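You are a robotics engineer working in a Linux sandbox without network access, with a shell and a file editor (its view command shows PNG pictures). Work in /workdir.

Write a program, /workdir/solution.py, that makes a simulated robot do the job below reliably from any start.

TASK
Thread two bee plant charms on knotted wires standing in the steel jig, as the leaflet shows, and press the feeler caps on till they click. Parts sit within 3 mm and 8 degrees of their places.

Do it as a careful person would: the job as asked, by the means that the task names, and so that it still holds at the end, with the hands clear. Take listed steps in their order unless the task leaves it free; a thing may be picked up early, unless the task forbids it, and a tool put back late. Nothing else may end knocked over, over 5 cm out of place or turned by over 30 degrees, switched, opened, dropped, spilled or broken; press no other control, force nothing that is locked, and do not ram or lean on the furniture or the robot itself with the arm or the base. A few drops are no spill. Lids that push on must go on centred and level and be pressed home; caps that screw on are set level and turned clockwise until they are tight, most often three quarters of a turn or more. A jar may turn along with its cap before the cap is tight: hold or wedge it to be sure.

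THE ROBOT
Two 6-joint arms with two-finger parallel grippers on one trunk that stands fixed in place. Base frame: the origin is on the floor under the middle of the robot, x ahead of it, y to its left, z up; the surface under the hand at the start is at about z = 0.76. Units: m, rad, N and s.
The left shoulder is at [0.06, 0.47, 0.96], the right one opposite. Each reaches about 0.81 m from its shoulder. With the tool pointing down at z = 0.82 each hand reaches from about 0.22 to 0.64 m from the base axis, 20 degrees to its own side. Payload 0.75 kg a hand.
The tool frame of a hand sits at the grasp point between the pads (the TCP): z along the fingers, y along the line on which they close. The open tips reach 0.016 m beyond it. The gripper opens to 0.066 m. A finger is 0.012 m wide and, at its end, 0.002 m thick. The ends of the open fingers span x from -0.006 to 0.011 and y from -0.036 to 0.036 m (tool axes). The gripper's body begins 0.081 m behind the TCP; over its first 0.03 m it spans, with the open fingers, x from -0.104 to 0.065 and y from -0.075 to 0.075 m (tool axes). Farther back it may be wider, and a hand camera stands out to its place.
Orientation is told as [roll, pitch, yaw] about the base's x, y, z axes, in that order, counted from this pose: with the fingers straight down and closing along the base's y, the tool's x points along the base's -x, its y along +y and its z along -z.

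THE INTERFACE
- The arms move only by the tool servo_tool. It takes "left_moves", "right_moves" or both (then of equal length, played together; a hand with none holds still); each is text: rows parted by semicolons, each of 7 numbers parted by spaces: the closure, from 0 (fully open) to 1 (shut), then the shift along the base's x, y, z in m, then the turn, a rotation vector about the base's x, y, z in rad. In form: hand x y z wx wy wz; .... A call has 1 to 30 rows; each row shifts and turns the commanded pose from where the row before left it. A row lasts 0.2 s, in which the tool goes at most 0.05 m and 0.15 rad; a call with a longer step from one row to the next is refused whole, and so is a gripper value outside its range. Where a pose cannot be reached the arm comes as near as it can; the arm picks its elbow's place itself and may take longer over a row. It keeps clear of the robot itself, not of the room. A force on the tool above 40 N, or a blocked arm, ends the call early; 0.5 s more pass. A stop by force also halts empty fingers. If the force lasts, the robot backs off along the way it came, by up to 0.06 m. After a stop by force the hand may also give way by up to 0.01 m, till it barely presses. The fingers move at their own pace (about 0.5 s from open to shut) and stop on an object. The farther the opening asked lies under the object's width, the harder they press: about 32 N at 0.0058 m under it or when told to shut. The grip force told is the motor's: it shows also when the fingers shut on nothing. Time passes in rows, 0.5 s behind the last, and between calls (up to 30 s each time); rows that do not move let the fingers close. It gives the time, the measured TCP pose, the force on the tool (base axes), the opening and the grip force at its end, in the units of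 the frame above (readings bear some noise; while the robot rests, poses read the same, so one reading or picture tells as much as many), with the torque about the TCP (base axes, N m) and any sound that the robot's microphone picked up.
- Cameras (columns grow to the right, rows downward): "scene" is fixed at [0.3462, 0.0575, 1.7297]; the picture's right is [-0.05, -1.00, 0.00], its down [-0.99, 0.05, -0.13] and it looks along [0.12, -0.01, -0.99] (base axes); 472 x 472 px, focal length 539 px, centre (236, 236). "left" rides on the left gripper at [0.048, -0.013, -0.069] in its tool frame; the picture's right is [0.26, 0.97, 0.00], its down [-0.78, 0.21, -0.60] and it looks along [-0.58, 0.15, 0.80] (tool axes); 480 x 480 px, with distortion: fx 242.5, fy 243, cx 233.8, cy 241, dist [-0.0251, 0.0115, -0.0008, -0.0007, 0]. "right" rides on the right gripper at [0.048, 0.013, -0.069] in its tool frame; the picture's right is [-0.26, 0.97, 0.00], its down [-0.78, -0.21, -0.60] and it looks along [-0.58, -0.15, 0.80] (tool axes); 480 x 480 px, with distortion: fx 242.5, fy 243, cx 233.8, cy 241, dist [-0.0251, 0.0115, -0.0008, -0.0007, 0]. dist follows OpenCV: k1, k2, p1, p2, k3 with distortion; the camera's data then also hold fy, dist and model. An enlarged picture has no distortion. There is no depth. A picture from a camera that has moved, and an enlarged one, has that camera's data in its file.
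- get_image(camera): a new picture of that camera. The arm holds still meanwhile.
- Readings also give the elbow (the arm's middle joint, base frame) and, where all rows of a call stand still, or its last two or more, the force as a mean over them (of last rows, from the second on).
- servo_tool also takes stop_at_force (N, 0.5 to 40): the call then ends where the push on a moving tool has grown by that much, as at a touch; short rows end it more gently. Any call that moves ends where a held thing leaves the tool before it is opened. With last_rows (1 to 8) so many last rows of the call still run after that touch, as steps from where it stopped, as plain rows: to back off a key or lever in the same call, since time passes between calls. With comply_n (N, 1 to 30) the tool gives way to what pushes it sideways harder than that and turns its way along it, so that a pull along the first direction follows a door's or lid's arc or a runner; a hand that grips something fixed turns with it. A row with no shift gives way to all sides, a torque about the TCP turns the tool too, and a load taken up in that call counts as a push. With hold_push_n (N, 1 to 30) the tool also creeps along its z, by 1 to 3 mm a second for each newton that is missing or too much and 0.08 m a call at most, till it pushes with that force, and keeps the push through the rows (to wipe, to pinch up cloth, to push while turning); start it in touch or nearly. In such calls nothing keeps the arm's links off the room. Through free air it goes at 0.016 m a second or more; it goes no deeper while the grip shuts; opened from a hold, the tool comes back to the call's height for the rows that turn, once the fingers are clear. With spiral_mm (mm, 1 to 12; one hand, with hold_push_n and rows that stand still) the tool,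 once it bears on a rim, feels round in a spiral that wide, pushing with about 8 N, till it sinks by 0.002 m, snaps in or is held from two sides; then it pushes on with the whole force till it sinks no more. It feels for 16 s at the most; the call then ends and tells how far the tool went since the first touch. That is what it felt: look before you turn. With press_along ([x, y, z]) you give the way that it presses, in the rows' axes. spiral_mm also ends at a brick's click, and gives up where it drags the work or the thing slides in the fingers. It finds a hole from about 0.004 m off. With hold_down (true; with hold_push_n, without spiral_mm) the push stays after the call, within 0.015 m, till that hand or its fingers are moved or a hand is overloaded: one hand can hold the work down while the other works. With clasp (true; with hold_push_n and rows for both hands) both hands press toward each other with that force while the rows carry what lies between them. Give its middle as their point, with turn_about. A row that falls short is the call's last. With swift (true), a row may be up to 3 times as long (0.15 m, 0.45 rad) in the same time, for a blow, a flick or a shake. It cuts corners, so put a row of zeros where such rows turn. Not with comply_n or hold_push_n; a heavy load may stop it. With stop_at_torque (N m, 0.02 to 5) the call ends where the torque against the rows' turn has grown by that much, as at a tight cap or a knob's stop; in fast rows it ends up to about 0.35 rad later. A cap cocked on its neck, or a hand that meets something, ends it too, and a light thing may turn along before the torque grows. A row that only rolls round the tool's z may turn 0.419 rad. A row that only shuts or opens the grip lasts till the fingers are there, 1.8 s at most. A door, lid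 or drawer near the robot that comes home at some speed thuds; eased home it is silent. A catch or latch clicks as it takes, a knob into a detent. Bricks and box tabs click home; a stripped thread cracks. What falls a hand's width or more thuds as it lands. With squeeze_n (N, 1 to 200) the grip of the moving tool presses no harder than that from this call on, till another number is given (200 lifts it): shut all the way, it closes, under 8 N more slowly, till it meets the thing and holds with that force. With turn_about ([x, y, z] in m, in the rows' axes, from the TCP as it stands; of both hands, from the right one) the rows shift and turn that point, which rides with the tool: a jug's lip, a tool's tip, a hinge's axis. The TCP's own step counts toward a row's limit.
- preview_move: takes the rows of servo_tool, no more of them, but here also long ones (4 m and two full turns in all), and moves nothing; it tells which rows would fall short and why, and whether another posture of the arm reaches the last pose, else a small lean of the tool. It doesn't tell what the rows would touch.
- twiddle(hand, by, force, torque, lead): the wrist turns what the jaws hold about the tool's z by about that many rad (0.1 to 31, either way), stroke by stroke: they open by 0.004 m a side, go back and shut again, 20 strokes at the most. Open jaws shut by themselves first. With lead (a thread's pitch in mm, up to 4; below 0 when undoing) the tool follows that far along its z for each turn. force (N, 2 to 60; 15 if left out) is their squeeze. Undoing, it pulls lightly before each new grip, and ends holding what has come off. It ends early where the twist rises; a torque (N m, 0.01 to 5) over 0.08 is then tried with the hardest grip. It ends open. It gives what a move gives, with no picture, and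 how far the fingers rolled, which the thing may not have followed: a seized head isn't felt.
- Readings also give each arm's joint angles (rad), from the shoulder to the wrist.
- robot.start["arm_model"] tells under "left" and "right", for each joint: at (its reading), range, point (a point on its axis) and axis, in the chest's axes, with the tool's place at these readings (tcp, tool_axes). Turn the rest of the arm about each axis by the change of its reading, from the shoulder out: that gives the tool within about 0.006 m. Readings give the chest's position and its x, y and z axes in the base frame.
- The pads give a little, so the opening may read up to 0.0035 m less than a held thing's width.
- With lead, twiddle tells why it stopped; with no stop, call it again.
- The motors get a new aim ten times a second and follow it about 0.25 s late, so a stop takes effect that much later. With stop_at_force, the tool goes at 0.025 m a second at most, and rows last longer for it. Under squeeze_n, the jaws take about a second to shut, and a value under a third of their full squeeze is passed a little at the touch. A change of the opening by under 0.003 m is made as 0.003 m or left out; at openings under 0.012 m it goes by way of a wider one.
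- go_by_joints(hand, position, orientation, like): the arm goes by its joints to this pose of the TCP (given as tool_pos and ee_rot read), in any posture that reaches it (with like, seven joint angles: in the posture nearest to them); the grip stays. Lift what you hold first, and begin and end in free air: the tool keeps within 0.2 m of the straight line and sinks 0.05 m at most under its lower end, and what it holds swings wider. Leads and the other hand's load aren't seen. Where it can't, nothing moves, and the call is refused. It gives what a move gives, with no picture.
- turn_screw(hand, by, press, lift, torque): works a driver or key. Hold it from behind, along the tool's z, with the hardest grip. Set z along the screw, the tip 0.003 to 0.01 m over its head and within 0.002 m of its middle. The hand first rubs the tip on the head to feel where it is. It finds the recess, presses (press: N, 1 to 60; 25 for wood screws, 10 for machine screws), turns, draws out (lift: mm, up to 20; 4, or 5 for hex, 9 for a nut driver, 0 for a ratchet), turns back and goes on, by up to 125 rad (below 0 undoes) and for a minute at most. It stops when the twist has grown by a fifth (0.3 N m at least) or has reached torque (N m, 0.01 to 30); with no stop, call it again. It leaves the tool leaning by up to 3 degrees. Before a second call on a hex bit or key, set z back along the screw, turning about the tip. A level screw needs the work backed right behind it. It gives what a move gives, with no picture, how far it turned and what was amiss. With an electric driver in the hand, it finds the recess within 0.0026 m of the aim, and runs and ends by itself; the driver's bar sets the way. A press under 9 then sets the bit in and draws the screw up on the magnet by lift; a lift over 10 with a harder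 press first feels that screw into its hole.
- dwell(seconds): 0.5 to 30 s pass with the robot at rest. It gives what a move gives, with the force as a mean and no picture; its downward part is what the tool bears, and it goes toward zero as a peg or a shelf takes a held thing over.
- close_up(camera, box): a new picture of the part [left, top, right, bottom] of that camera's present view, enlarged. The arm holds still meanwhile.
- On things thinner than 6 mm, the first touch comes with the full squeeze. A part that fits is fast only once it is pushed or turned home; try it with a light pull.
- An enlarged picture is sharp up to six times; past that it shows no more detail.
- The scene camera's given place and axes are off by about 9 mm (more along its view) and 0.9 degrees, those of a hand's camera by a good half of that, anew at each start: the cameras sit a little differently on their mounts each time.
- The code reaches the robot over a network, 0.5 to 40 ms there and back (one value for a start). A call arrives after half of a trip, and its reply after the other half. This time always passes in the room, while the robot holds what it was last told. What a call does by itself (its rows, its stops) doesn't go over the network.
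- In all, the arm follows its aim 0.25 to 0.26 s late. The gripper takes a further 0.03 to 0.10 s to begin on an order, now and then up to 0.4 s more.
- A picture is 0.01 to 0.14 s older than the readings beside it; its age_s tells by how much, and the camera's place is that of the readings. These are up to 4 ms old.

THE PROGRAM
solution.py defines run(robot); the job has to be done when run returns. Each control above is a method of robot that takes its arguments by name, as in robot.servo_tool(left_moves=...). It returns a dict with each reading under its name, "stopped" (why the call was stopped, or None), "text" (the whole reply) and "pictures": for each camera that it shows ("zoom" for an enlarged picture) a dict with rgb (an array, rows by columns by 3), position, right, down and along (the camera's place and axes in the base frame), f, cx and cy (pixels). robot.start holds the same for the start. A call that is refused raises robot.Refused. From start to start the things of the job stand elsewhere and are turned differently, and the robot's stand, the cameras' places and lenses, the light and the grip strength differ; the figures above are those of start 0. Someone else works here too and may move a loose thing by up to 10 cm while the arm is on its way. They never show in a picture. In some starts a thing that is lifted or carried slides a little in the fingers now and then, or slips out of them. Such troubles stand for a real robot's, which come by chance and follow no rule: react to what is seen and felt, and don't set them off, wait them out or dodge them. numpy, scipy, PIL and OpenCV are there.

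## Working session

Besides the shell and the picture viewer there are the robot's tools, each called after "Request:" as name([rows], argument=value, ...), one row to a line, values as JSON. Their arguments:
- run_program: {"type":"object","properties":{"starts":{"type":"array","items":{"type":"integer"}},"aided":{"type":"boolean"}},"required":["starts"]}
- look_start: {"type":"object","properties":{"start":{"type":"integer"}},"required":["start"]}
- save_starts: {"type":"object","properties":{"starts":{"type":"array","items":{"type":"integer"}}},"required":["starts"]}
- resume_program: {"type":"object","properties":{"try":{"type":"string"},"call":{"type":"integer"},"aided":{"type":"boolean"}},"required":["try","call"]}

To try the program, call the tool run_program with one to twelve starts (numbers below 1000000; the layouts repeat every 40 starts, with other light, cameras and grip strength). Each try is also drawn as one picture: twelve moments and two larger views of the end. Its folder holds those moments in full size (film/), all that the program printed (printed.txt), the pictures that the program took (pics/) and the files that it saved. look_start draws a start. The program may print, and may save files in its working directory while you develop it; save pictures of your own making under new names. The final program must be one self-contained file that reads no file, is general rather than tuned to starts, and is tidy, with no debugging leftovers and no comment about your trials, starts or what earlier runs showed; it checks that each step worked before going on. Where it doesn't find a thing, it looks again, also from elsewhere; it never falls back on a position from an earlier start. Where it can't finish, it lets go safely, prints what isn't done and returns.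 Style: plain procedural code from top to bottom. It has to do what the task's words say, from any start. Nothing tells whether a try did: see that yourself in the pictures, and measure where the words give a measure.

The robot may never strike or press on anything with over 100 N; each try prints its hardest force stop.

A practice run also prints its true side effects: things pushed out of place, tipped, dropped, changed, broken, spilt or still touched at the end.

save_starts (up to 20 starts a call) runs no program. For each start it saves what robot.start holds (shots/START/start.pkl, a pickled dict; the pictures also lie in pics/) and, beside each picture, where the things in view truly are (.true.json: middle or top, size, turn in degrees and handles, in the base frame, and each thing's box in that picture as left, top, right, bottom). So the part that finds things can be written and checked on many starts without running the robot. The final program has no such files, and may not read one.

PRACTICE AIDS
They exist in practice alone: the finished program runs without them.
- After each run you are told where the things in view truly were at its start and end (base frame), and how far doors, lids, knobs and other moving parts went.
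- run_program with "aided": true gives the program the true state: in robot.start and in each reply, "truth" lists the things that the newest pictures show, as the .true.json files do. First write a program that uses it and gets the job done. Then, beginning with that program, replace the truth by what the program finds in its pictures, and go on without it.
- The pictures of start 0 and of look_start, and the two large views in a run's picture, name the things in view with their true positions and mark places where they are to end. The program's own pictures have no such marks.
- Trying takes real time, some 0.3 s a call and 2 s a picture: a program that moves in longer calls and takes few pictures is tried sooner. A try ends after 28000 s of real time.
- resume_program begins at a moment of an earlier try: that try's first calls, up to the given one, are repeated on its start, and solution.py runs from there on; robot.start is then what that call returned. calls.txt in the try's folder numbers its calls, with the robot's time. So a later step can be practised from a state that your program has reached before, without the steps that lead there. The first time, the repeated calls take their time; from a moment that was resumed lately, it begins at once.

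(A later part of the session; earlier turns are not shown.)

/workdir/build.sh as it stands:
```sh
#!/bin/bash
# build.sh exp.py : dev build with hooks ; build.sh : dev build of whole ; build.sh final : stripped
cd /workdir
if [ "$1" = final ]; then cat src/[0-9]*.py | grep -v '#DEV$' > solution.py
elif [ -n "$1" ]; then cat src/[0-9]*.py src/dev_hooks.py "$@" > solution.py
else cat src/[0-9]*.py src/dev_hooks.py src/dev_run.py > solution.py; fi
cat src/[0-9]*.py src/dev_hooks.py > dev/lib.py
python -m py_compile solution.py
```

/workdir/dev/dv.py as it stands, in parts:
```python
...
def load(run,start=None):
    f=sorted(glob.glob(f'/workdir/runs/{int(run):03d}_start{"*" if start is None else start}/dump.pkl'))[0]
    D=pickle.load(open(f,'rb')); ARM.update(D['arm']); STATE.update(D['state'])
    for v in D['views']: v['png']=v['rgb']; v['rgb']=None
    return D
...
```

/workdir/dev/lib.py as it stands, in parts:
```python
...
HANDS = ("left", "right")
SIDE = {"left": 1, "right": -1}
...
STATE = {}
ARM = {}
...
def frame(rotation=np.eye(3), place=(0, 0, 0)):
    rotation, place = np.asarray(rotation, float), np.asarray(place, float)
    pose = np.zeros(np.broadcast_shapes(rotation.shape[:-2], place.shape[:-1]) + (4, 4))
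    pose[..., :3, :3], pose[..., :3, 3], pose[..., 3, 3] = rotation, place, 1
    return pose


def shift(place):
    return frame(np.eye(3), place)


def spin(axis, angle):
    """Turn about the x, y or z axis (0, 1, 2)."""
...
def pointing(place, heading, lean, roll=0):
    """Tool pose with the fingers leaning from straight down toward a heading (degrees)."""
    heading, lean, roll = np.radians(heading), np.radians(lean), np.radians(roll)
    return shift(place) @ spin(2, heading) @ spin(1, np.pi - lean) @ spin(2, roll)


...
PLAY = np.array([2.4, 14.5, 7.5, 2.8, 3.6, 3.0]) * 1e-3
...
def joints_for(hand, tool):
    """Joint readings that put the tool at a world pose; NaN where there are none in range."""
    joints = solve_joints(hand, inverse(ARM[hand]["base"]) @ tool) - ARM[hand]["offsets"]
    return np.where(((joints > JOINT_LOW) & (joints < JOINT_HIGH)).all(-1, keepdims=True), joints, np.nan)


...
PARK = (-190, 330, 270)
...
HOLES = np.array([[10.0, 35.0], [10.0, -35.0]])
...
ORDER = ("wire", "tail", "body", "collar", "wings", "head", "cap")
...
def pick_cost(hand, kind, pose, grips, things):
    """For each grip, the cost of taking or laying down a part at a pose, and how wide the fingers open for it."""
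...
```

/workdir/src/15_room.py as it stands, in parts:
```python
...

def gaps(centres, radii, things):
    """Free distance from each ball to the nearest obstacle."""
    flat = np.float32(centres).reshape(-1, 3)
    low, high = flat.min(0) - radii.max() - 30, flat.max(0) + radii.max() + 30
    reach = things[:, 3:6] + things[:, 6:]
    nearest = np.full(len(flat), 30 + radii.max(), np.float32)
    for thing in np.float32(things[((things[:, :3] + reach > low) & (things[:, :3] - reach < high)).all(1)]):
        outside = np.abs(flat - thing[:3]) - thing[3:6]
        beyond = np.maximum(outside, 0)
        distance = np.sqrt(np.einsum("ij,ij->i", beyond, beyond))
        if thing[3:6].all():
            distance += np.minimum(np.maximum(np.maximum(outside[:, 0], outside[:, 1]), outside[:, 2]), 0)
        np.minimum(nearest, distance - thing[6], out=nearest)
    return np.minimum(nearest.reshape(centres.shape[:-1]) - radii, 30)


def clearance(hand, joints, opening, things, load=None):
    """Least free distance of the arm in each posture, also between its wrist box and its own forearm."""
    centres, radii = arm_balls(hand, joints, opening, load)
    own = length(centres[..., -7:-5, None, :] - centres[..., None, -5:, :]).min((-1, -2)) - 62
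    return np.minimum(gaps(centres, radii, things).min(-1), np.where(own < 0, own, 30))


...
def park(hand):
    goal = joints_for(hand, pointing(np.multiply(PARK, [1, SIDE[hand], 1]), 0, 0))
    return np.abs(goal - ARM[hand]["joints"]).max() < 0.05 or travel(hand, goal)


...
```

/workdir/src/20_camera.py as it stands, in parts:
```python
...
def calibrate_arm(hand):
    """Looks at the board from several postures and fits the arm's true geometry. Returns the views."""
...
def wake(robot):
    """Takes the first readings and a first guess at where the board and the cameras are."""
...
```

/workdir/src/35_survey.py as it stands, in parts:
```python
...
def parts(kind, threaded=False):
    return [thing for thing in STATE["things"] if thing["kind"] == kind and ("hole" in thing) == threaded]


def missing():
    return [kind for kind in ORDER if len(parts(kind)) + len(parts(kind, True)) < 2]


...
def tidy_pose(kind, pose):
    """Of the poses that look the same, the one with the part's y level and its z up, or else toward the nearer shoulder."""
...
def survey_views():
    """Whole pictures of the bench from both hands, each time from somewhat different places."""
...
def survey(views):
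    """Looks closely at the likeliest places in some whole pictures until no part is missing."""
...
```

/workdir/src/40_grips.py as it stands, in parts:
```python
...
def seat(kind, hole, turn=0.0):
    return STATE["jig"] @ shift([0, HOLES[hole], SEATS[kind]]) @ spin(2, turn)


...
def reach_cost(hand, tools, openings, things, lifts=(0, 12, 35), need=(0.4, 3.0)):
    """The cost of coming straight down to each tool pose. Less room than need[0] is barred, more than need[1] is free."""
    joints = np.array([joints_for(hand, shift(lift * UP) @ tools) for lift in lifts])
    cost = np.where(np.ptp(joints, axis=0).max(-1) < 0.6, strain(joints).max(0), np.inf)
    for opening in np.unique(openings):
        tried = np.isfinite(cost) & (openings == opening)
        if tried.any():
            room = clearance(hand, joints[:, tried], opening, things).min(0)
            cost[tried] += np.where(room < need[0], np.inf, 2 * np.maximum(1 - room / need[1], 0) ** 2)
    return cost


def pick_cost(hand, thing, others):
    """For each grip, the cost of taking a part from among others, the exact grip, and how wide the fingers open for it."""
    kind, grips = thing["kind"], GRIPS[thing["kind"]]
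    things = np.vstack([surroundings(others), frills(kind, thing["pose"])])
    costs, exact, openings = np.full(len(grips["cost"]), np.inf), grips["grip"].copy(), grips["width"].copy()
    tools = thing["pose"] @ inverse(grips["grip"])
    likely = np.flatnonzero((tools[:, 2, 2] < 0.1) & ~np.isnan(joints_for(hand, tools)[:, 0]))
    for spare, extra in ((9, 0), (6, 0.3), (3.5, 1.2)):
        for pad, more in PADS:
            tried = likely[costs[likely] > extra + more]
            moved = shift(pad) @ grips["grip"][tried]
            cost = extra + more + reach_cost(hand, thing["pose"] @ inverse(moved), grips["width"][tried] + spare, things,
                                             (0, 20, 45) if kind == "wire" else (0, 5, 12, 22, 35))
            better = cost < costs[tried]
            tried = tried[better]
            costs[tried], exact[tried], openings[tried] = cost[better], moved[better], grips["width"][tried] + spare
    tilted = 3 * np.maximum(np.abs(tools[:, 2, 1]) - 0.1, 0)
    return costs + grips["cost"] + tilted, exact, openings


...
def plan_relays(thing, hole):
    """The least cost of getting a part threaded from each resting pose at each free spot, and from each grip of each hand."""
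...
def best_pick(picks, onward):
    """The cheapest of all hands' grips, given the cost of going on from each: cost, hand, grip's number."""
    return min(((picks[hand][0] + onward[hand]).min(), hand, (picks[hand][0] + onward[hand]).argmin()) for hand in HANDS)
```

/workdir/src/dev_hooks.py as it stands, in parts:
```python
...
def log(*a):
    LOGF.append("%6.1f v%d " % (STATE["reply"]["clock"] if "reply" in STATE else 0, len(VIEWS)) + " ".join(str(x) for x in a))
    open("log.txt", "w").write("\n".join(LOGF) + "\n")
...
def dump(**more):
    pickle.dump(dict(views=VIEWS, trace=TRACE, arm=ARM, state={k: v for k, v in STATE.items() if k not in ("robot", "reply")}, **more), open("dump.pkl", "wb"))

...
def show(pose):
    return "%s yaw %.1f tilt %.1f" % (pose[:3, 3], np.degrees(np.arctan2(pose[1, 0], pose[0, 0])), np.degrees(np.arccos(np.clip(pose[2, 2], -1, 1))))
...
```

```bash
cd /workdir; python - <<'E'
import pickle,numpy as np
np.set_printoptions(precision=2,suppress=True)
for k in ('cap','wings','head','body'):
    for s,v,f in pickle.load(open(f'/workdir/dev/fits_{k}.pkl','rb')):
        T=f['pose']; print(k,s,T[:3,3],'zrow',T[2,:3],'yawy %.0f'%np.degrees(np.arctan2(T[1,1],T[0,1])),round(f['score'],2))
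E
cat runs/024_start3/log.txt | grep -v glide | cut -c1-200 | head -70
```

```text
cap 0 [-147.87  -41.31    6.77] zrow [ 0.95  0.11 -0.3 ] yawy -20 0.71
cap 0 [-116.26  -71.16    6.38] zrow [-0.96 -0.02 -0.26] yawy -106 0.73
cap 3 [-9.69 97.81 16.89] zrow [-0.96 -0.04 -0.28] yawy 111 0.73
cap 3 [  43.51 -188.42   17.19] zrow [-0.95 -0.04 -0.3 ] yawy -79 0.69
cap 4 [-138.6    97.95    6.91] zrow [-0.96 -0.04 -0.27] yawy 147 0.71
cap 4 [-72.27 -68.81  16.82] zrow [ 0.92 -0.09 -0.39] yawy 103 0.69
cap 7 [-138.82    8.98    7.14] zrow [ 0.96  0.01 -0.26] yawy -31 0.73
cap 7 [-92.79 -79.75   6.13] zrow [-0.65  0.75  0.14] yawy 41 0.72
cap 13 [-116.13  228.11    6.03] zrow [-0.95  0.07 -0.29] yawy 158 0.74
cap 13 [ 68.26 -55.15  16.74] zrow [-0.96  0.03 -0.27] yawy 4 0.77
wings 0 [93.   48.79  8.72] zrow [-0.95  0.11 -0.31] yawy 110 0.83
wings 0 [-73.89 -51.11  15.39] zrow [-0.03 -0.05  1.  ] yawy -169 0.78
wings 3 [-131.    119.39    5.58] zrow [0.01 0.   1.  ] yawy -114 0.83
wings 3 [-105.53  -56.55    4.78] zrow [0.99 0.14 0.  ] yawy 144 0.73
wings 4 [-94.94  -3.81   5.28] zrow [-0.99  0.15 -0.02] yawy -106 0.71
wings 4 [ -63.57 -225.79    6.37] zrow [ 0.01 -0.    1.  ] yawy -138 0.78
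wings 7 [-127.3   206.23    6.68] zrow [ 0.01 -0.    1.  ] yawy -127 0.84
wings 7 [  94.52 -159.7     7.37] zrow [-0.97  0.17 -0.18] yawy 131 0.76
wings 13 [-90.39  58.41  12.48] zrow [-0.06 -0.32  0.94] yawy -167 0.76
wings 13 [-145.4    -1.43    6.09] zrow [-0.02  0.    1.  ] yawy 106 0.76
head 0 [-139.49   30.56    6.31] zrow [-0.    0.01  1.  ] yawy 136 0.79
head 0 [-127.52   41.84    6.33] zrow [-0. -0. -1.] yawy 21 0.78
head 3 [-139.51   46.97    6.43] zrow [ 0.17 -0.97 -0.17] yawy 55 0.69
head 3 [  17.76 -138.17   16.61] zrow [0.01 0.   1.  ] yawy 141 0.81
head 4 [104.34  31.34   5.76] zrow [-0.01 -0.01 -1.  ] yawy -102 0.67
head 4 [-130.53  -54.82    6.64] zrow [-0.   -0.01  1.  ] yawy -4 0.76
head 7 [-135.91  -27.3     7.14] zrow [-0.38  0.91  0.18] yawy -82 0.79
head 7 [-104.14   52.19    6.54] zrow [-0.  0.  1.] yawy 124 0.8
head 13 [-115.13  -90.28    6.92] zrow [ 0.01 -0.01  1.  ] yawy -9 0.74
head 13 [70.17  2.8  16.11] zrow [-0.01  0.    1.  ] yawy -65 0.81
body 0 [ -0.76 223.83  11.76] zrow [0. 0. 1.] yawy 74 0.8
body 0 [  58.66 -220.05   11.47] zrow [0.01 0.   1.  ] yawy 76 0.81
body 3 [-99.71 115.29   7.12] zrow [-0.98  0.2   0.09] yawy -77 0.77
body 3 [  -9.03 -186.53   22.13] zrow [ 0. -0.  1.] yawy 95 0.83
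body 4 [-75.29 221.75   6.9 ] zrow [-0.67  0.74 -0.1 ] yawy 171 0.76
body 4 [   8.51 -255.02   11.53] zrow [ 0.01 -0.01  1.  ] yawy 90 0.78
body 7 [-109.92  116.1    11.66] zrow [ 0. -0.  1.] yawy 88 0.81
body 7 [65.87 31.72 22.05] zrow [ 0.01 -0.    1.  ] yawy 94 0.71
body 13 [-39.25 257.15  11.38] zrow [0.01 0.   1.  ] yawy 85 0.81
body 13 [  63.05 -212.84    7.02] zrow [-0.98  0.19  0.08] yawy 42 0.78
   4.0 v0 KEYS {"right joints allow a turn about the tool's z of": [2.618, -3.316]}
  43.5 v8 pad left [-0.05 -0.4   0.2 ] 0.61
  43.5 v8 calibrated left 8 [0.8 1.2 0.8 1.  0.3 1.6 1.4 1.6] [  3. -11.  -1. -20. -10.  75.] [-4.73  1.98  0.91  0.92 -4.76  0.27]
  87.5 v16 pad right [-0.11  0.31  0.26] 0.63
  87.5 v16 calibrated right 8 [1.5 1.  0.9 1.  1.3 2.1 1.2 1. ] [ -3.  -6.   1.  21.  21. -78.] [ 6.79 -6.12 -1.08  1.05 -3.57  1.53]
  91.2 v16 ===== wire 0
 103.8 v18 inspect wire [ 53.69  96.13 133.7 ] yaw 0.0 tilt 0.8 0.78
 103.8 v18 [(0.0, 'left', 31, 14.4, -1.4660765716752373, 0.0, 0.0, 458, 1680), (0.45132201567178876, 'right', 1183, 14.4, -1.2566370614359172, 0.45132201567178876, 0.0, 140, 2040)] 2.2274416189999995
 103.8 v18 tool z [ 0.8  -0.01 -0.6 ] x [-0.6  -0.01 -0.8 ] width 5.4
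 107.5 v18 KEYS {'left_mean force': [-2.62, 1.24, 1.33], 'right_mean force': [1.35, 0.59, 0.39]}
 116.7 v19   refit wire [ 53.21  96.66 133.87] yaw 0.0 tilt 1.2 [-0.13 -0.36  0.   -0.48  0.53  0.16] 0.78 156
 122.6 v20   refit wire [ 53.21  96.46 133.51] yaw 0.0 tilt 1.3 [-0.07 -0.09  0.    0.   -0.2  -0.36] 0.79 157
 127.1 v20   at grip wire [-0.06  0.11  0.66]
 129.2 v20   shut 4.2 15.2
 138.6 v21   refit wire [ 54.85  96.23 179.89] yaw -0.1 tilt 1.7 [ 0.15 -0.27 -0.    1.74 -0.25  0.29] 0.85 44
 138.6 v21 took True
 157.1 v23   refit wire [  9.96  37.69 179.37] yaw -84.1 tilt 0.6 [-0.34  0.13  0.   -0.61  2.36 -1.59] 0.64 70
 179.5 v28   stands [ 12.63  33.46 135.35] yaw -84.0 tilt 1.3 0.75
 179.5 v28 ===== tail 0
 197.3 v30 inspect tail [-49.13 105.07  20.67] yaw 155.9 tilt 0.7 0.77
 197.3 v30 [(0.0, 'left', 1567, 21.0, 3.1415926535897927, 0.0, 0.0, 952, 1680), (0.08953460927987962, 'right', 3678, 21.0, 2.303834612632515, 0.08832054329341221, 0.001214065986467411, 203, 2040)] 5.5
 197.3 v30 tool z [-0.24 -0.75 -0.62] x [ 0.19  0.59 -0.79] width 12
 212.2 v31   refit tail [-49.27 105.06  20.55] yaw 155.8 tilt 0.6 [ 0.05  0.11 -0.12 -0.15 -0.01 -0.12] 0.76 129
 219.2 v32   refit tail [-49.1  104.98  20.38] yaw 154.5 tilt 0.4 [-0.34 -0.09 -1.35  0.17 -0.08 -0.17] 0.77 128
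 223.3 v32   at grip tail [ 0.03 -0.16  0.08]
 224.8 v32   shut 10.6 13.5
 233.1 v33   refit tail [-49.51 104.52  52.47] yaw 154.4 tilt 7.3 [ 6.99 -0.69 -0.06 -0.14  0.05 -0.56] 0.72 27
 233.1 v33 took True
 249.2 v33   watching True
 249.2 v35   refit tail [ 10.07  33.21 157.97] yaw 179.9 tilt 0.5 [ 0.33 -0.27  0.07 -0.31  0.77 -0.02] 0.77 47
 249.2 v35   wire [ 11.47  34.39 135.11] yaw -84.0 tilt 0.5 0.81 36 offset [ 0.86 -0.43]
 253.4 v37   refit tail [ 10.79  34.74 145.35] yaw 179.8 tilt 0.4 [-0.15 -0.16 -0.02  0.07 -0.08  0.01] 0.77 47
 253.4 v37   wire [ 11.16  34.31 134.85] yaw -84.0 tilt 0.5 0.84 54 offset [ 1.22 -0.41]
 257.7 v39   refit tail [ 12.04  35.02 136.14] yaw 179.9 tilt 0.4 [ 0.38 -0.17  0.06  0.7   0.84 -0.01] 0.7 33
 257.7 v39   wire [ 11.36  34.15 134.85] yaw -84.0 tilt 0.6 0.84 53 offset [0.57 0.22]
 257.7 v39   in [-0.76  0.82 -3.72] [-0.4, 0.3, 0.7]
 257.7 v39   entered True
 269.1 v39   lowered True
 269.1 v39   seated [10.51 34.67 82.98] yaw 179.9 tilt 0.6 [-3.0, 3.2, 1.8]
 282.0 v42   refit tail [10.33 34.17 73.04] yaw -162.5 tilt 1.8 [ 1.81  0.11 17.39  0.33 -0.83 -0.36] 0.77 40
 282.0 v42   left [10.33 34.17 73.04] yaw -162.5 tilt 1.8 0.77
 282.0 v42 ===== body 0
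 305.0 v44 inspect body [-100.7   114.9     7.14] yaw -174.2 tilt 85.3 0.78
 305.0 v44 [(0.5022763245776061, 'left', 2962, 23.14, -1.4660765716752366, 0.0875525049876886, 0.16472381958991744, 127, 1920), (1.5463224114847205, 'right', 2865, 23.14, 0.2094395102393194, 1.1463224
 305.0 v44 tool z [ 0.18  0.04 -0.98] x [0.96 0.2  0.18] width 14.14
 320.4 v45   refit body [-100.22  115.2     6.53] yaw -172.6 tilt 85.5 [-0.1  -0.25  0.1   0.48  0.3  -0.62] 0.79 223
 325.8 v46   refit body [-100.06  115.13    6.59] yaw -143.0 tilt 85.7 [-2.24 -0.66  0.17  0.15 -0.07  0.06] 0.79 221
 330.2 v46   at grip body [0.04 0.23 0.54]
 331.5 v46   shut 12.5 14.3
 338.9 v47   refit body [-99.92 114.97  39.53] yaw -145.5 tilt 85.3 [-0.01  0.47  0.26  0.36  0.29 -0.1 ] 0.88 58
 338.9 v47 took True
 360.4 v47   watching True
 360.4 v49   refit body [ 13.71  34.88 164.74] yaw -83.7 tilt 0.5 [-0.14  0.16 -0.   -0.02  0.31 -0.02] 0.87 87
 360.4 v49   wire [ 10.2   32.96 134.89] yaw -84.0 tilt 1.2 0.66 30 offset [ 0.16 -1.7 ]
 364.8 v51   refit body [ 10.07  32.35 153.42] yaw -84.3 tilt 0.3 [-0.08 -0.33 -0.55 -0.02 -0.21  0.04] 0.88 103
 364.8 v51   wire [ 11.05  31.43 135.28] yaw -84.0 tilt 1.6 0.76 55 offset [ 0.2  -1.72]
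 368.4 v53   refit body [ 10.46  30.98 142.67] yaw -84.6 tilt 0.3 [-0.11  0.05 -0.32  0.01 -0.1   0.03] 0.86 94
 368.4 v53   wire [ 11.    31.2  135.28] yaw -84.0 tilt 1.5 0.74 53 offset [ 0.16 -2.03]
 368.4 v53   in [ 0.28 -0.51 -3.61] [0.3, 0.1, 1.4]
 368.4 v53   entered True
 378.0 v53   lowered True
 378.0 v53   seated [ 11.    32.96 100.17] yaw -84.7 tilt 0.4 [-4.6, 3.1, 1.2]
 386.4 v56   refit body [10.36 33.49 88.86] yaw -86.7 tilt 2.0 [ 1.78 -0.88 -2.66  0.36 -1.51 -0.54] 0.77 87
 386.4 v56   left [10.36 33.49 88.86] yaw -86.7 tilt 2.0 0.77
 386.4 v56 ===== collar 0
 410.0 v58 inspect collar [-49.01 155.05  20.21] yaw 4.6 tilt 0.4 0.86
 410.0 v58 [(0.2556068895457095, 'left', 4064, 22.5, 0.4188790204786388, 0.0, 0.2556068895457095, 1195, 2280), (0.8422356088285348, 'right', 989, 22.5, 0.20943951023931964, 0.5197927439088195, 0.32244
 410.0 v58 tool z [-0.2  -0.84 -0.5 ] x [ 0.11  0.48 -0.87] width 13.5
 423.3 v59   refit collar [-49.01 155.08  20.28] yaw 4.7 tilt 0.4 [ 0.06 -0.02  0.12  0.    0.03  0.07] 0.84 101
 428.5 v60   refit collar [-49.17 154.99  19.95] yaw 4.7 tilt 0.5 [-0.18  0.09 -0.01 -0.16 -0.09 -0.33] 0.83 97
```

```bash
cd /workdir; mv src/50_handle.py /tmp/50_handle_old.py; cat > dev/world.py <<'E'
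import json,glob
from lib import *
import lib
lib.log=lambda *a:None
AB={'striped body bead':'body','eyelet with wings':'wings','eyed head bead':'head','feeler cap':'cap'}
def layout(s,seed=0):
    R=np.random.default_rng(seed*100+s); T={}
    for f in glob.glob(f'/workdir/shots/{s}/pics/*.true.json'):
        for t in json.load(open(f))['things']: T[(t['name'],tuple(t['centre']))]=t
    yb=[t['centre'][1] for t in T.values() if t['name']=='pin board'][0]*1e3
    STATE.clear(); STATE.update(things=[],jig=shift([10,0,0]),heard='')
    for h in HANDS:
        ARM[h]=dict(base=shift([-495,-yb,-760]),offsets=np.zeros(6),closure=0.,held=None,sweep=[],play=PLAY.copy(),opening=66.)
        r=np.array([0.26*SIDE[h],0.97,0]); d=np.array([-0.78,0.21*SIDE[h],-0.6]); a=np.array([-0.58,0.15*SIDE[h],0.8])
        u,_,v=np.linalg.svd(np.array([r,d,a]).T); ARM[h]['mount']=frame(u@v,[48,-13*SIDE[h],-69])
        ARM[h]['joints']=joints_for(h,pointing(np.multiply(PARK,[1,SIDE[h],1]),0,0))
    th=[dict(kind='wire',pose=shift([54,y,133.3]),doubt=0) for y in (95,-95)]+[dict(kind=k,pose=shift([-50,y*sg,z]),doubt=0) for k,y,z in (('tail',105,20.3),('collar',155,19.7)) for sg in (1,-1)]
    for t in T.values():
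        if t['name'] not in AB: continue
        k=AB[t['name']]; c=np.array(t['centre'])*1e3-[495,yb,760]; yaw=np.radians(t['yaw']); tilt=t['tilt']; sg=R.choice([-1,1])
        floor=10.1*(c[2]>11.5)
        if k=='body': P=shift([*c[:2],c[2]+.3])@spin(2,R.uniform(0,6.28))@spin(1,np.radians(tilt))
        elif k=='head': P=shift([*c[:2],c[2]+.3])@spin(2,R.uniform(0,6.28))@spin(1,np.radians(tilt))@spin(2,R.uniform(0,6.28))
        elif k=='cap':
            P=spin(2,yaw-np.pi/2)@spin(1,sg*np.radians(tilt))@spin(2,sg*(0.85 if tilt<90 else 0)); P=shift(c)@P@shift([0,0,-6.3]); P[2,3]=floor+(6.8 if tilt>90 else 6.1)
        else:
            if tilt<45: P=spin(2,yaw-np.pi/2)@spin(0,sg*np.radians(tilt))
            else: P=spin(2,yaw-np.pi/2)@spin(1,sg*np.radians(tilt))@spin(2,R.choice([-1,1])*0.13)
            P=shift(c)@P@shift([0,0,-3]); P[2,3]=max(P[2,3],floor+4.6)
        th.append(dict(kind=k,pose=tidy_pose(k,P),doubt=0,tilt=tilt))
    STATE['things']=th
    return th
E
cat > dev/p1.py <<'E'
from world import *
import sys,time
for s in eval(sys.argv[1]):
    th=layout(s)
    for kind in ORDER:
        for hole in (0,1):
            t0=time.time()
            cands=parts(kind); res=[]
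            thing=max(cands,key=lambda t:t['pose'][1,3]*HOLES[hole])
            picks={h:pick_cost(h,thing,[t for t in STATE['things'] if t is not thing]) for h in HANDS}
            t1=time.time(); plan=plan_relays(thing,hole)
            c,h,i=best_pick(picks,plan['from_grip']); d=best_pick(picks,plan['direct'])
            print(s,kind,hole,show(thing['pose']),'| picks',[(int(np.isfinite(picks[h][0]).sum()),round(picks[h][0].min(),1)) for h in HANDS],'best %.1f %s w%.0f'%(c,h,GRIPS[kind]['width'][i]),'direct %.1f'%d[0],'t %.1f %.1f'%(t1-t0,time.time()-t1),'!!!' if c>8 else '',flush=True)
            thing.update(pose=seat(kind,hole),hole=hole)
E
cat src/[0-9]*.py src/dev_hooks.py > dev/lib.py; cd dev; export OMP_NUM_THREADS=1; python p1.py "[0]"
```

```text
0 wire 0 [ 54.   95.  133.3] yaw 0.0 tilt 0.0 | picks [(248, 0.0), (0, inf)] best 0.0 left w5 direct 0.0 t 1.4 0.5 
0 wire 1 [ 54.  -95.  133.3] yaw 0.0 tilt 0.0 | picks [(29, 0.4), (116, 0.0)] best 0.0 right w5 direct 0.0 t 1.5 0.5 
0 tail 0 [-50.  105.   20.3] yaw 0.0 tilt 0.0 | picks [(285, 0.0), (4, 3.0)] best 0.0 left w12 direct 0.0 t 5.4 7.8 
0 tail 1 [ -50.  -105.    20.3] yaw 0.0 tilt 0.0 | picks [(48, 0.0), (250, 0.0)] best 0.0 left w12 direct 0.0 t 5.9 7.0 
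0 body 0 [ -2.  224.   11.3] yaw -31.6 tilt 0.0 | picks [(294, 0.0), (0, inf)] best 0.0 left w14 direct 0.0 t 3.2 5.0 
0 body 1 [  58.  -220.    11.3] yaw 97.1 tilt 0.0 | picks [(0, inf), (194, 0.0)] best 0.0 right w14 direct 0.0 t 2.2 4.8 
0 collar 0 [-50.  155.   19.7] yaw 0.0 tilt 0.0 | picks [(343, 0.0), (0, inf)] best 0.0 left w14 direct 0.0 t 4.0 2.5 
0 collar 1 [ -50.  -155.    19.7] yaw 0.0 tilt 0.0 | picks [(28, 0.5), (300, 0.0)] best 0.0 right w14 direct 0.0 t 4.0 2.5 
0 wings 0 [97.68 49.98  6.93] yaw -2.9 tilt 108.0 | picks [(0, inf), (0, inf)] best inf left w9 direct inf t 0.7 8.6 !!!
0 wings 1 [-74.15 -51.03  15.  ] yaw 101.0 tilt 3.0 | picks [(22, 1.2), (21, 1.1)] best 1.4 right w55 direct 1.4 t 2.4 8.3 
0 head 0 [-128.    42.     6.3] yaw 172.1 tilt 0.0 | picks [(164, 0.2), (44, 0.6)] best 0.6 left w14 direct 0.6 t 10.0 5.0 
0 head 1 [-140.    31.     6.3] yaw -61.4 tilt 0.0 | picks [(276, 0.2), (86, 0.6)] best 0.6 left w14 direct 0.6 t 8.9 5.1 
0 cap 0 [-148.18  -40.68    6.8 ] yaw -111.0 tilt 105.0 | picks [(61, 0.1), (38, 0.2)] best 0.9 left w11 direct 0.9 t 11.4 5.4 
0 cap 1 [-128.88  -67.42    6.8 ] yaw -15.0 tilt 105.0 | picks [(43, 0.3), (59, 0.1)] best 2.4 right w11 direct 2.4 t 13.1 5.7 
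```

```bash
cd /workdir; python - <<'E'
import re
p='src/15_room.py'; s=open(p).read()
old=s[s.index('def gaps('):s.index('def clearance(')]
new='''def gaps(centres, radii, things, far=30.0):
    """Free distance from each ball to the nearest obstacle, up to a distance that counts as far."""
    flat, sizes = np.float32(centres).reshape(-1, 3), np.broadcast_to(radii, centres.shape[:-1]).ravel()
    order = np.argsort(flat[:, 2] - sizes)
    flat, sizes = flat[order].T.copy(), np.float32(sizes[order])
    low, high = np.minimum.accumulate(flat - sizes, 1) - far, np.maximum.accumulate(flat + sizes, 1) + far
    reach = things[:, 3:6] + things[:, 6:]
    counts = np.searchsorted(flat[2] - sizes, things[:, 2] + reach[:, 2] + far)
    near = (counts > 0) & ((things[:, :3] + reach > low[:, counts - 1].T) & (things[:, :3] - reach < high[:, counts - 1].T)).all(1)
    nearest = far + sizes
    for thing, count in zip(np.float32(things[near]), counts[near]):
        outside = np.abs(flat[:, :count] - thing[:3, None]) - thing[3:6, None]
        distance = np.sqrt((np.maximum(outside, 0) ** 2).sum(0)) + np.minimum(outside.max(0), 0)
        np.minimum(nearest[:count], distance - thing[6], out=nearest[:count])
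    found = np.empty_like(nearest)
    found[order] = nearest - sizes
    return found.reshape(centres.shape[:-1])


'''
s=s.replace(old,new)
s=s.replace('''def clearance(hand, joints, opening, things, load=None):''','''def clearance(hand, joints, opening, things, load=None, far=15.0):''')
s=s.replace('''np.minimum(gaps(centres, radii, things).min(-1), np.where(own < 0, own, 30))''','''np.minimum(gaps(centres, radii, things, far).min(-1), np.where(own < 0, own, far))''')
open(p,'w').write(s)
p='src/40_grips.py'; s=open(p).read()
old=s[s.index('    for opening in np.unique(openings):'):s.index('def pick_cost(')]
new='''    room = np.where(np.isfinite(cost), need[1], -1)
    for opening in np.unique(openings):
        for postures in joints:
            tried = (room >= need[0]) & (openings == opening)
            if tried.any():
                room[tried] = np.minimum(room[tried], clearance(hand, postures[tried], opening, things, far=need[1]))
    return cost + np.where(room < need[0], np.inf, 2 * (1 - room / need[1]) ** 2)


'''
s=s.replace(old,new); open(p,'w').write(s)
E
cat src/[0-9]*.py src/dev_hooks.py > dev/lib.py; cd dev; export OMP_NUM_THREADS=1; python -m cProfile -s tottime p1.py "[0]" | head -40
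```

```text
0 wire 0 [ 54.   95.  133.3] yaw 0.0 tilt 0.0 | picks [(248, 0.0), (0, inf)] best 0.1 left w5 direct 0.1 t 0.1 0.0 
0 wire 1 [ 54.  -95.  133.3] yaw 0.0 tilt 0.0 | picks [(29, 0.4), (116, 0.0)] best 0.1 right w5 direct 0.1 t 0.1 0.0 
0 tail 0 [-50.  105.   20.3] yaw 0.0 tilt 0.0 | picks [(285, 0.0), (4, 3.0)] best 0.1 left w12 direct 0.1 t 0.3 0.5 
0 tail 1 [ -50.  -105.    20.3] yaw 0.0 tilt 0.0 | picks [(48, 0.0), (250, 0.0)] best 0.1 left w12 direct 0.1 t 0.4 0.6 
0 body 0 [ -2.  224.   11.3] yaw -31.6 tilt 0.0 | picks [(294, 0.0), (0, inf)] best 0.1 left w14 direct 0.1 t 0.2 0.4 
0 body 1 [  58.  -220.    11.3] yaw 97.1 tilt 0.0 | picks [(0, inf), (194, 0.0)] best 0.1 right w14 direct 0.1 t 0.1 0.4 
0 collar 0 [-50.  155.   19.7] yaw 0.0 tilt 0.0 | picks [(343, 0.0), (0, inf)] best 0.1 left w14 direct 0.1 t 0.2 0.2 
0 collar 1 [ -50.  -155.    19.7] yaw 0.0 tilt 0.0 | picks [(28, 0.5), (300, 0.0)] best 0.1 right w14 direct 0.1 t 0.3 0.2 
0 wings 0 [97.68 49.98  6.93] yaw -2.9 tilt 108.0 | picks [(0, inf), (0, inf)] best inf left w9 direct inf t 0.1 0.8 !!!
0 wings 1 [-74.15 -51.03  15.  ] yaw 101.0 tilt 3.0 | picks [(22, 1.2), (21, 1.1)] best 1.4 right w55 direct 1.4 t 0.4 0.9 
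0 head 0 [-128.    42.     6.3] yaw 172.1 tilt 0.0 | picks [(164, 0.2), (44, 0.6)] best 0.6 left w14 direct 0.6 t 0.7 0.8 
0 head 1 [-140.    31.     6.3] yaw -61.4 tilt 0.0 | picks [(276, 0.2), (86, 0.6)] best 0.6 left w14 direct 0.6 t 0.7 0.8 
0 cap 0 [-148.18  -40.68    6.8 ] yaw -111.0 tilt 105.0 | picks [(61, 0.1), (38, 0.2)] best 1.0 left w11 direct 1.0 t 0.7 0.7 
0 cap 1 [-128.88  -67.42    6.8 ] yaw -15.0 tilt 105.0 | picks [(43, 0.3), (59, 0.1)] best 2.4 right w11 direct 2.4 t 0.9 0.7 
         2818395 function calls (2803727 primitive calls) in 12.798 seconds

   Ordered by: internal time

   ncalls  tottime  percall  cumtime  percall filename:lineno(function)
     1962    6.703    0.003    9.094    0.005 lib.py:383(gaps)
   267862    1.354    0.000    1.354    0.000 {method 'reduce' of 'numpy.ufunc' objects}
     2014    0.651    0.000    0.651    0.000 {method 'argsort' of 'numpy.ndarray' objects}
     3924    0.607    0.000    0.607    0.000 {method 'accumulate' of 'numpy.ufunc' objects}
     7424    0.365    0.000    0.377    0.000 lib.py:60(carry)
    23320    0.237    0.000    0.441    0.000 lib.py:45(spin)
     2158    0.194    0.000    0.508    0.000 lib.py:106(solve_joints)
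      508    0.125    0.000   11.500    0.023 lib.py:1330(reach_cost)
     1950    0.122    0.000    0.488    0.000 lib.py:98(links)
    19581    0.117    0.000    0.175    0.000 function_base.py:26(linspace)
     1950    0.114    0.000    0.365    0.000 lib.py:333(hand_balls)
     1950    0.102    0.000    1.373    0.001 lib.py:347(arm_balls)
    23348    0.079    0.000    0.151    0.000 _shape_base_impl.py:1211(tile)
       24    0.077    0.003    6.351    0.265 lib.py:1400(lay_costs)
     2158    0.075    0.000    0.628    0.000 lib.py:133(joints_for)
     1950    0.072    0.000   10.604    0.005 lib.py:402(clearance)
    36331    0.058    0.000    0.079    0.000 _twodim_base_impl.py:176(eye)
     8564    0.055    0.000    0.148    0.000 _linalg.py:2623(norm)
      587    0.053    0.000    0.391    0.001 _arraysetops_impl.py:348(_unique1d)
    46596    0.052    0.000    0.052    0.000 {built-in method numpy.array}
   123554    0.051    0.000    0.735    0.000 {method 'sum' of 'numpy.ndarray' objects}
```

```bash
cd /workdir/dev; export OMP_NUM_THREADS=1; (python p1.py "range(0,10)" > /tmp/pa.txt &  python p1.py "range(10,20)" > /tmp/pb.txt; wait); cat /tmp/pa.txt /tmp/pb.txt | awk '{for(i=1;i<=NF;i++) if($i=="best") b=$(i+1); if (b=="inf"|| b+0>3.0) print}' | sed 's/ t [0-9.]* [0-9.]* //' | cut -c1-150
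```

```text
0 wings 0 [97.68 49.98  6.93] yaw -2.9 tilt 108.0 | picks [(0, inf), (0, inf)] best inf left w9 direct inf!!!
1 cap 0 [ 91.8  141.18   6.1 ] yaw 13.6 tilt 87.0 | picks [(0, inf), (0, inf)] best inf left w11 direct inf!!!
2 wings 0 [-94.24 -14.49   5.08] yaw 10.0 tilt 111.0 | picks [(0, inf), (0, inf)] best inf left w9 direct inf!!!
3 wings 1 [-106.24  -56.57    4.6 ] yaw 144.0 tilt 90.0 | picks [(4, 2.2), (18, 0.7)] best 6.3 right w8 direct inf
3 head 0 [-140.    48.     6.3] yaw 4.6 tilt 99.0 | picks [(36, 0.4), (34, 0.4)] best 5.6 right w14 direct inf
3 cap 0 [  0.68 102.18  16.9 ] yaw -159.0 tilt 105.0 | picks [(6, 3.6), (0, inf)] best inf left w11 direct inf!!!
4 wings 0 [-101.88   -2.17    4.6 ] yaw 74.0 tilt 90.0 | picks [(15, 0.8), (9, 1.5)] best 6.4 left w8 direct inf
4 head 0 [103.   31.    6.3] yaw -62.1 tilt 180.0 | picks [(0, inf), (0, inf)] best inf left w14 direct inf!!!
4 cap 1 [-84.6 -72.5  16.9] yaw 15.0 tilt 113.0 | picks [(72, 0.6), (91, 0.2)] best 5.2 left w11 direct 5.2
5 wings 0 [68. 28. 16.] yaw -160.0 tilt 0.0 | picks [(0, inf), (0, inf)] best inf left w9 direct inf!!!
5 cap 0 [ 26.62 216.23   6.8 ] yaw -44.0 tilt 105.0 | picks [(37, 0.4), (0, inf)] best 4.8 left w11 direct 4.8
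6 wings 0 [ 99.   134.16   4.6 ] yaw -87.0 tilt 90.0 | picks [(0, inf), (0, inf)] best inf left w9 direct inf!!!
6 wings 1 [-92.28  25.68   6.08] yaw -6.0 tilt 111.0 | picks [(0, inf), (0, inf)] best inf left w9 direct inf!!!
6 cap 0 [ 70.42 230.08   6.8 ] yaw -126.0 tilt 105.0 | picks [(39, 0.6), (0, inf)] best 3.2 left w11 direct 3.2
6 cap 1 [ 72.25 -43.2   16.9 ] yaw -52.0 tilt 105.0 | picks [(0, inf), (2, 3.2)] best 5.4 right w11 direct 5.4
7 wings 1 [  98.22 -157.07    6.57] yaw 75.4 tilt 101.0 | picks [(0, inf), (0, inf)] best inf left w9 direct inf!!!
7 cap 1 [-94.85 -81.07   6.1 ] yaw 31.9 tilt 83.0 | picks [(0, inf), (0, inf)] best inf left w11 direct inf!!!
8 body 0 [98.  64.   7.3] yaw 175.2 tilt 95.0 | picks [(0, inf), (0, inf)] best inf left w14 direct inf!!!
9 wings 0 [  2.97 191.58  14.7 ] yaw 82.0 tilt 90.0 | picks [(17, 0.7), (0, inf)] best 6.3 left w8 direct inf
9 wings 1 [ 67.93 171.3   14.7 ] yaw -40.0 tilt 90.0 | picks [(13, 0.9), (0, inf)] best 6.4 left w8 direct inf
9 head 0 [ 68.  -14.   16.3] yaw 177.4 tilt 0.0 | picks [(0, inf), (0, inf)] best inf left w14 direct inf!!!
9 cap 0 [-124.78 -122.87    6.8 ] yaw 31.0 tilt 105.0 | picks [(18, 1.6), (46, 0.1)] best 3.2 right w11 direct 3.2
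9 cap 1 [  94.46 -160.18    6.1 ] yaw -176.3 tilt 80.0 | picks [(0, inf), (0, inf)] best inf left w11 direct inf!!!
10 wings 0 [-107.37  156.52    4.6 ] yaw -33.0 tilt 90.0 | picks [(13, 0.7), (0, inf)] best 6.5 left w8 direct inf
10 wings 1 [-116.66    7.88    5.32] yaw 68.6 tilt 116.0 | picks [(0, inf), (0, inf)] best inf left w9 direct inf!!!
10 head 0 [ 35.  243.    6.3] yaw -121.8 tilt 0.0 | picks [(218, 0.2), (0, inf)] best 3.6 left w14 direct inf
10 cap 0 [-89.77  73.88   6.1 ] yaw -79.4 tilt 87.0 | picks [(0, inf), (0, inf)] best inf left w11 direct inf!!!
11 wings 1 [ 75.97 -23.1   15.  ] yaw 161.0 tilt 2.0 | picks [(0, inf), (0, inf)] best inf left w9 direct inf!!!
11 head 0 [ 125.  -209.     6.3] yaw 63.5 tilt 0.0 | picks [(0, inf), (63, 0.6)] best 4.2 right w14 direct inf
11 cap 0 [-94.52 -60.78   6.1 ] yaw 37.5 tilt 79.0 | picks [(1, 4.5), (1, 3.4)] best inf left w11 direct inf!!!
12 wings 0 [77.74 25.44 15.15] yaw 53.0 tilt 18.0 | picks [(0, inf), (0, inf)] best inf left w9 direct inf!!!
12 wings 1 [  -6.93 -231.73    5.32] yaw -56.6 tilt 116.0 | picks [(0, inf), (0, inf)] best inf left w9 direct inf!!!
12 head 0 [-74.   11.   16.3] yaw -169.6 tilt 0.0 | picks [(85, 0.5), (146, 0.3)] best 3.7 right w14 direct inf
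13 body 1 [  62.  -213.     7.3] yaw 160.6 tilt 95.0 | picks [(0, inf), (13, 2.8)] best 4.0 right w14 direct 4.0
13 head 0 [69.   2.  16.3] yaw -31.5 tilt 0.0 | picks [(0, inf), (0, inf)] best inf left w14 direct inf!!!
14 cap 0 [  98.81 -136.96    6.1 ] yaw -53.5 tilt 86.0 | picks [(0, inf), (10, 1.9)] best 8.9 right w11 direct inf!!!
15 head 0 [-103.    70.     6.3] yaw -138.2 tilt 0.0 | picks [(218, 0.3), (159, 0.4)] best 3.7 left w14 direct inf
15 cap 0 [-69.94 201.14   6.1 ] yaw 147.1 tilt 83.0 | picks [(0, inf), (0, inf)] best inf left w11 direct inf!!!
15 cap 1 [ 74.73 -22.98  16.9 ] yaw -137.0 tilt 112.0 | picks [(0, inf), (0, inf)] best inf left w11 direct inf!!!
16 wings 0 [ 93.25 -38.63   6.03] yaw -7.9 tilt 110.0 | picks [(0, inf), (0, inf)] best inf left w9 direct inf!!!
17 wings 0 [-46.15 212.28   7.62] yaw 83.2 tilt 102.0 | picks [(6, 3.0), (0, inf)] best 9.2 left w8 direct inf!!!
17 wings 1 [ -95.93 -216.3     4.6 ] yaw -40.0 tilt 90.0 | picks [(0, inf), (20, 0.7)] best 6.3 right w8 direct inf
17 cap 0 [-92.05  18.32   6.8 ] yaw 61.0 tilt 105.0 | picks [(0, inf), (0, inf)] best inf left w11 direct inf!!!
18 cap 0 [-16.95 144.32  16.9 ] yaw -61.0 tilt 105.0 | picks [(43, 0.3), (0, inf)] best 5.7 left w11 direct 5.7
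18 cap 1 [ 86.07 121.15   6.1 ] yaw 134.1 tilt 83.0 | picks [(0, inf), (0, inf)] best inf left w11 direct inf!!!
19 wings 1 [-96.59   3.26   6.83] yaw 128.6 tilt 106.0 | picks [(0, inf), (0, inf)] best inf left w9 direct inf!!!
19 cap 0 [  65.6  -134.38   16.9 ] yaw -23.0 tilt 105.0 | picks [(0, inf), (13, 1.9)] best 11.1 right w11 direct inf!!!
```

```bash
cd /workdir; cat > dev/x9.py <<'E'
def run(robot):
    try:
        wake(robot)
        for h in HANDS: park(h)
        views = []
        for h in HANDS:
            views += calibrate_arm(h)
            park(h)
        for side in (1, -1):
            STATE["things"] += [dict(kind="wire", pose=shift([54, 95 * side, 133.3]), doubt=2), dict(kind="tail", pose=shift([-50, 105 * side, 20.3]), doubt=2), dict(kind="collar", pose=shift([-50, 155 * side, 19.5]), doubt=2)]
        t = time.process_time()
        survey(views)
        log("missing", missing(), time.process_time() - t)
        if missing():
            survey(survey_views())
            log("missing", missing(), time.process_time() - t)
        for h in HANDS: park(h)
    finally:
        for t in STATE["things"]: t.pop("views", None)
        dump()
E
./build.sh dev/x9.py
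```

```text
(no output)
```

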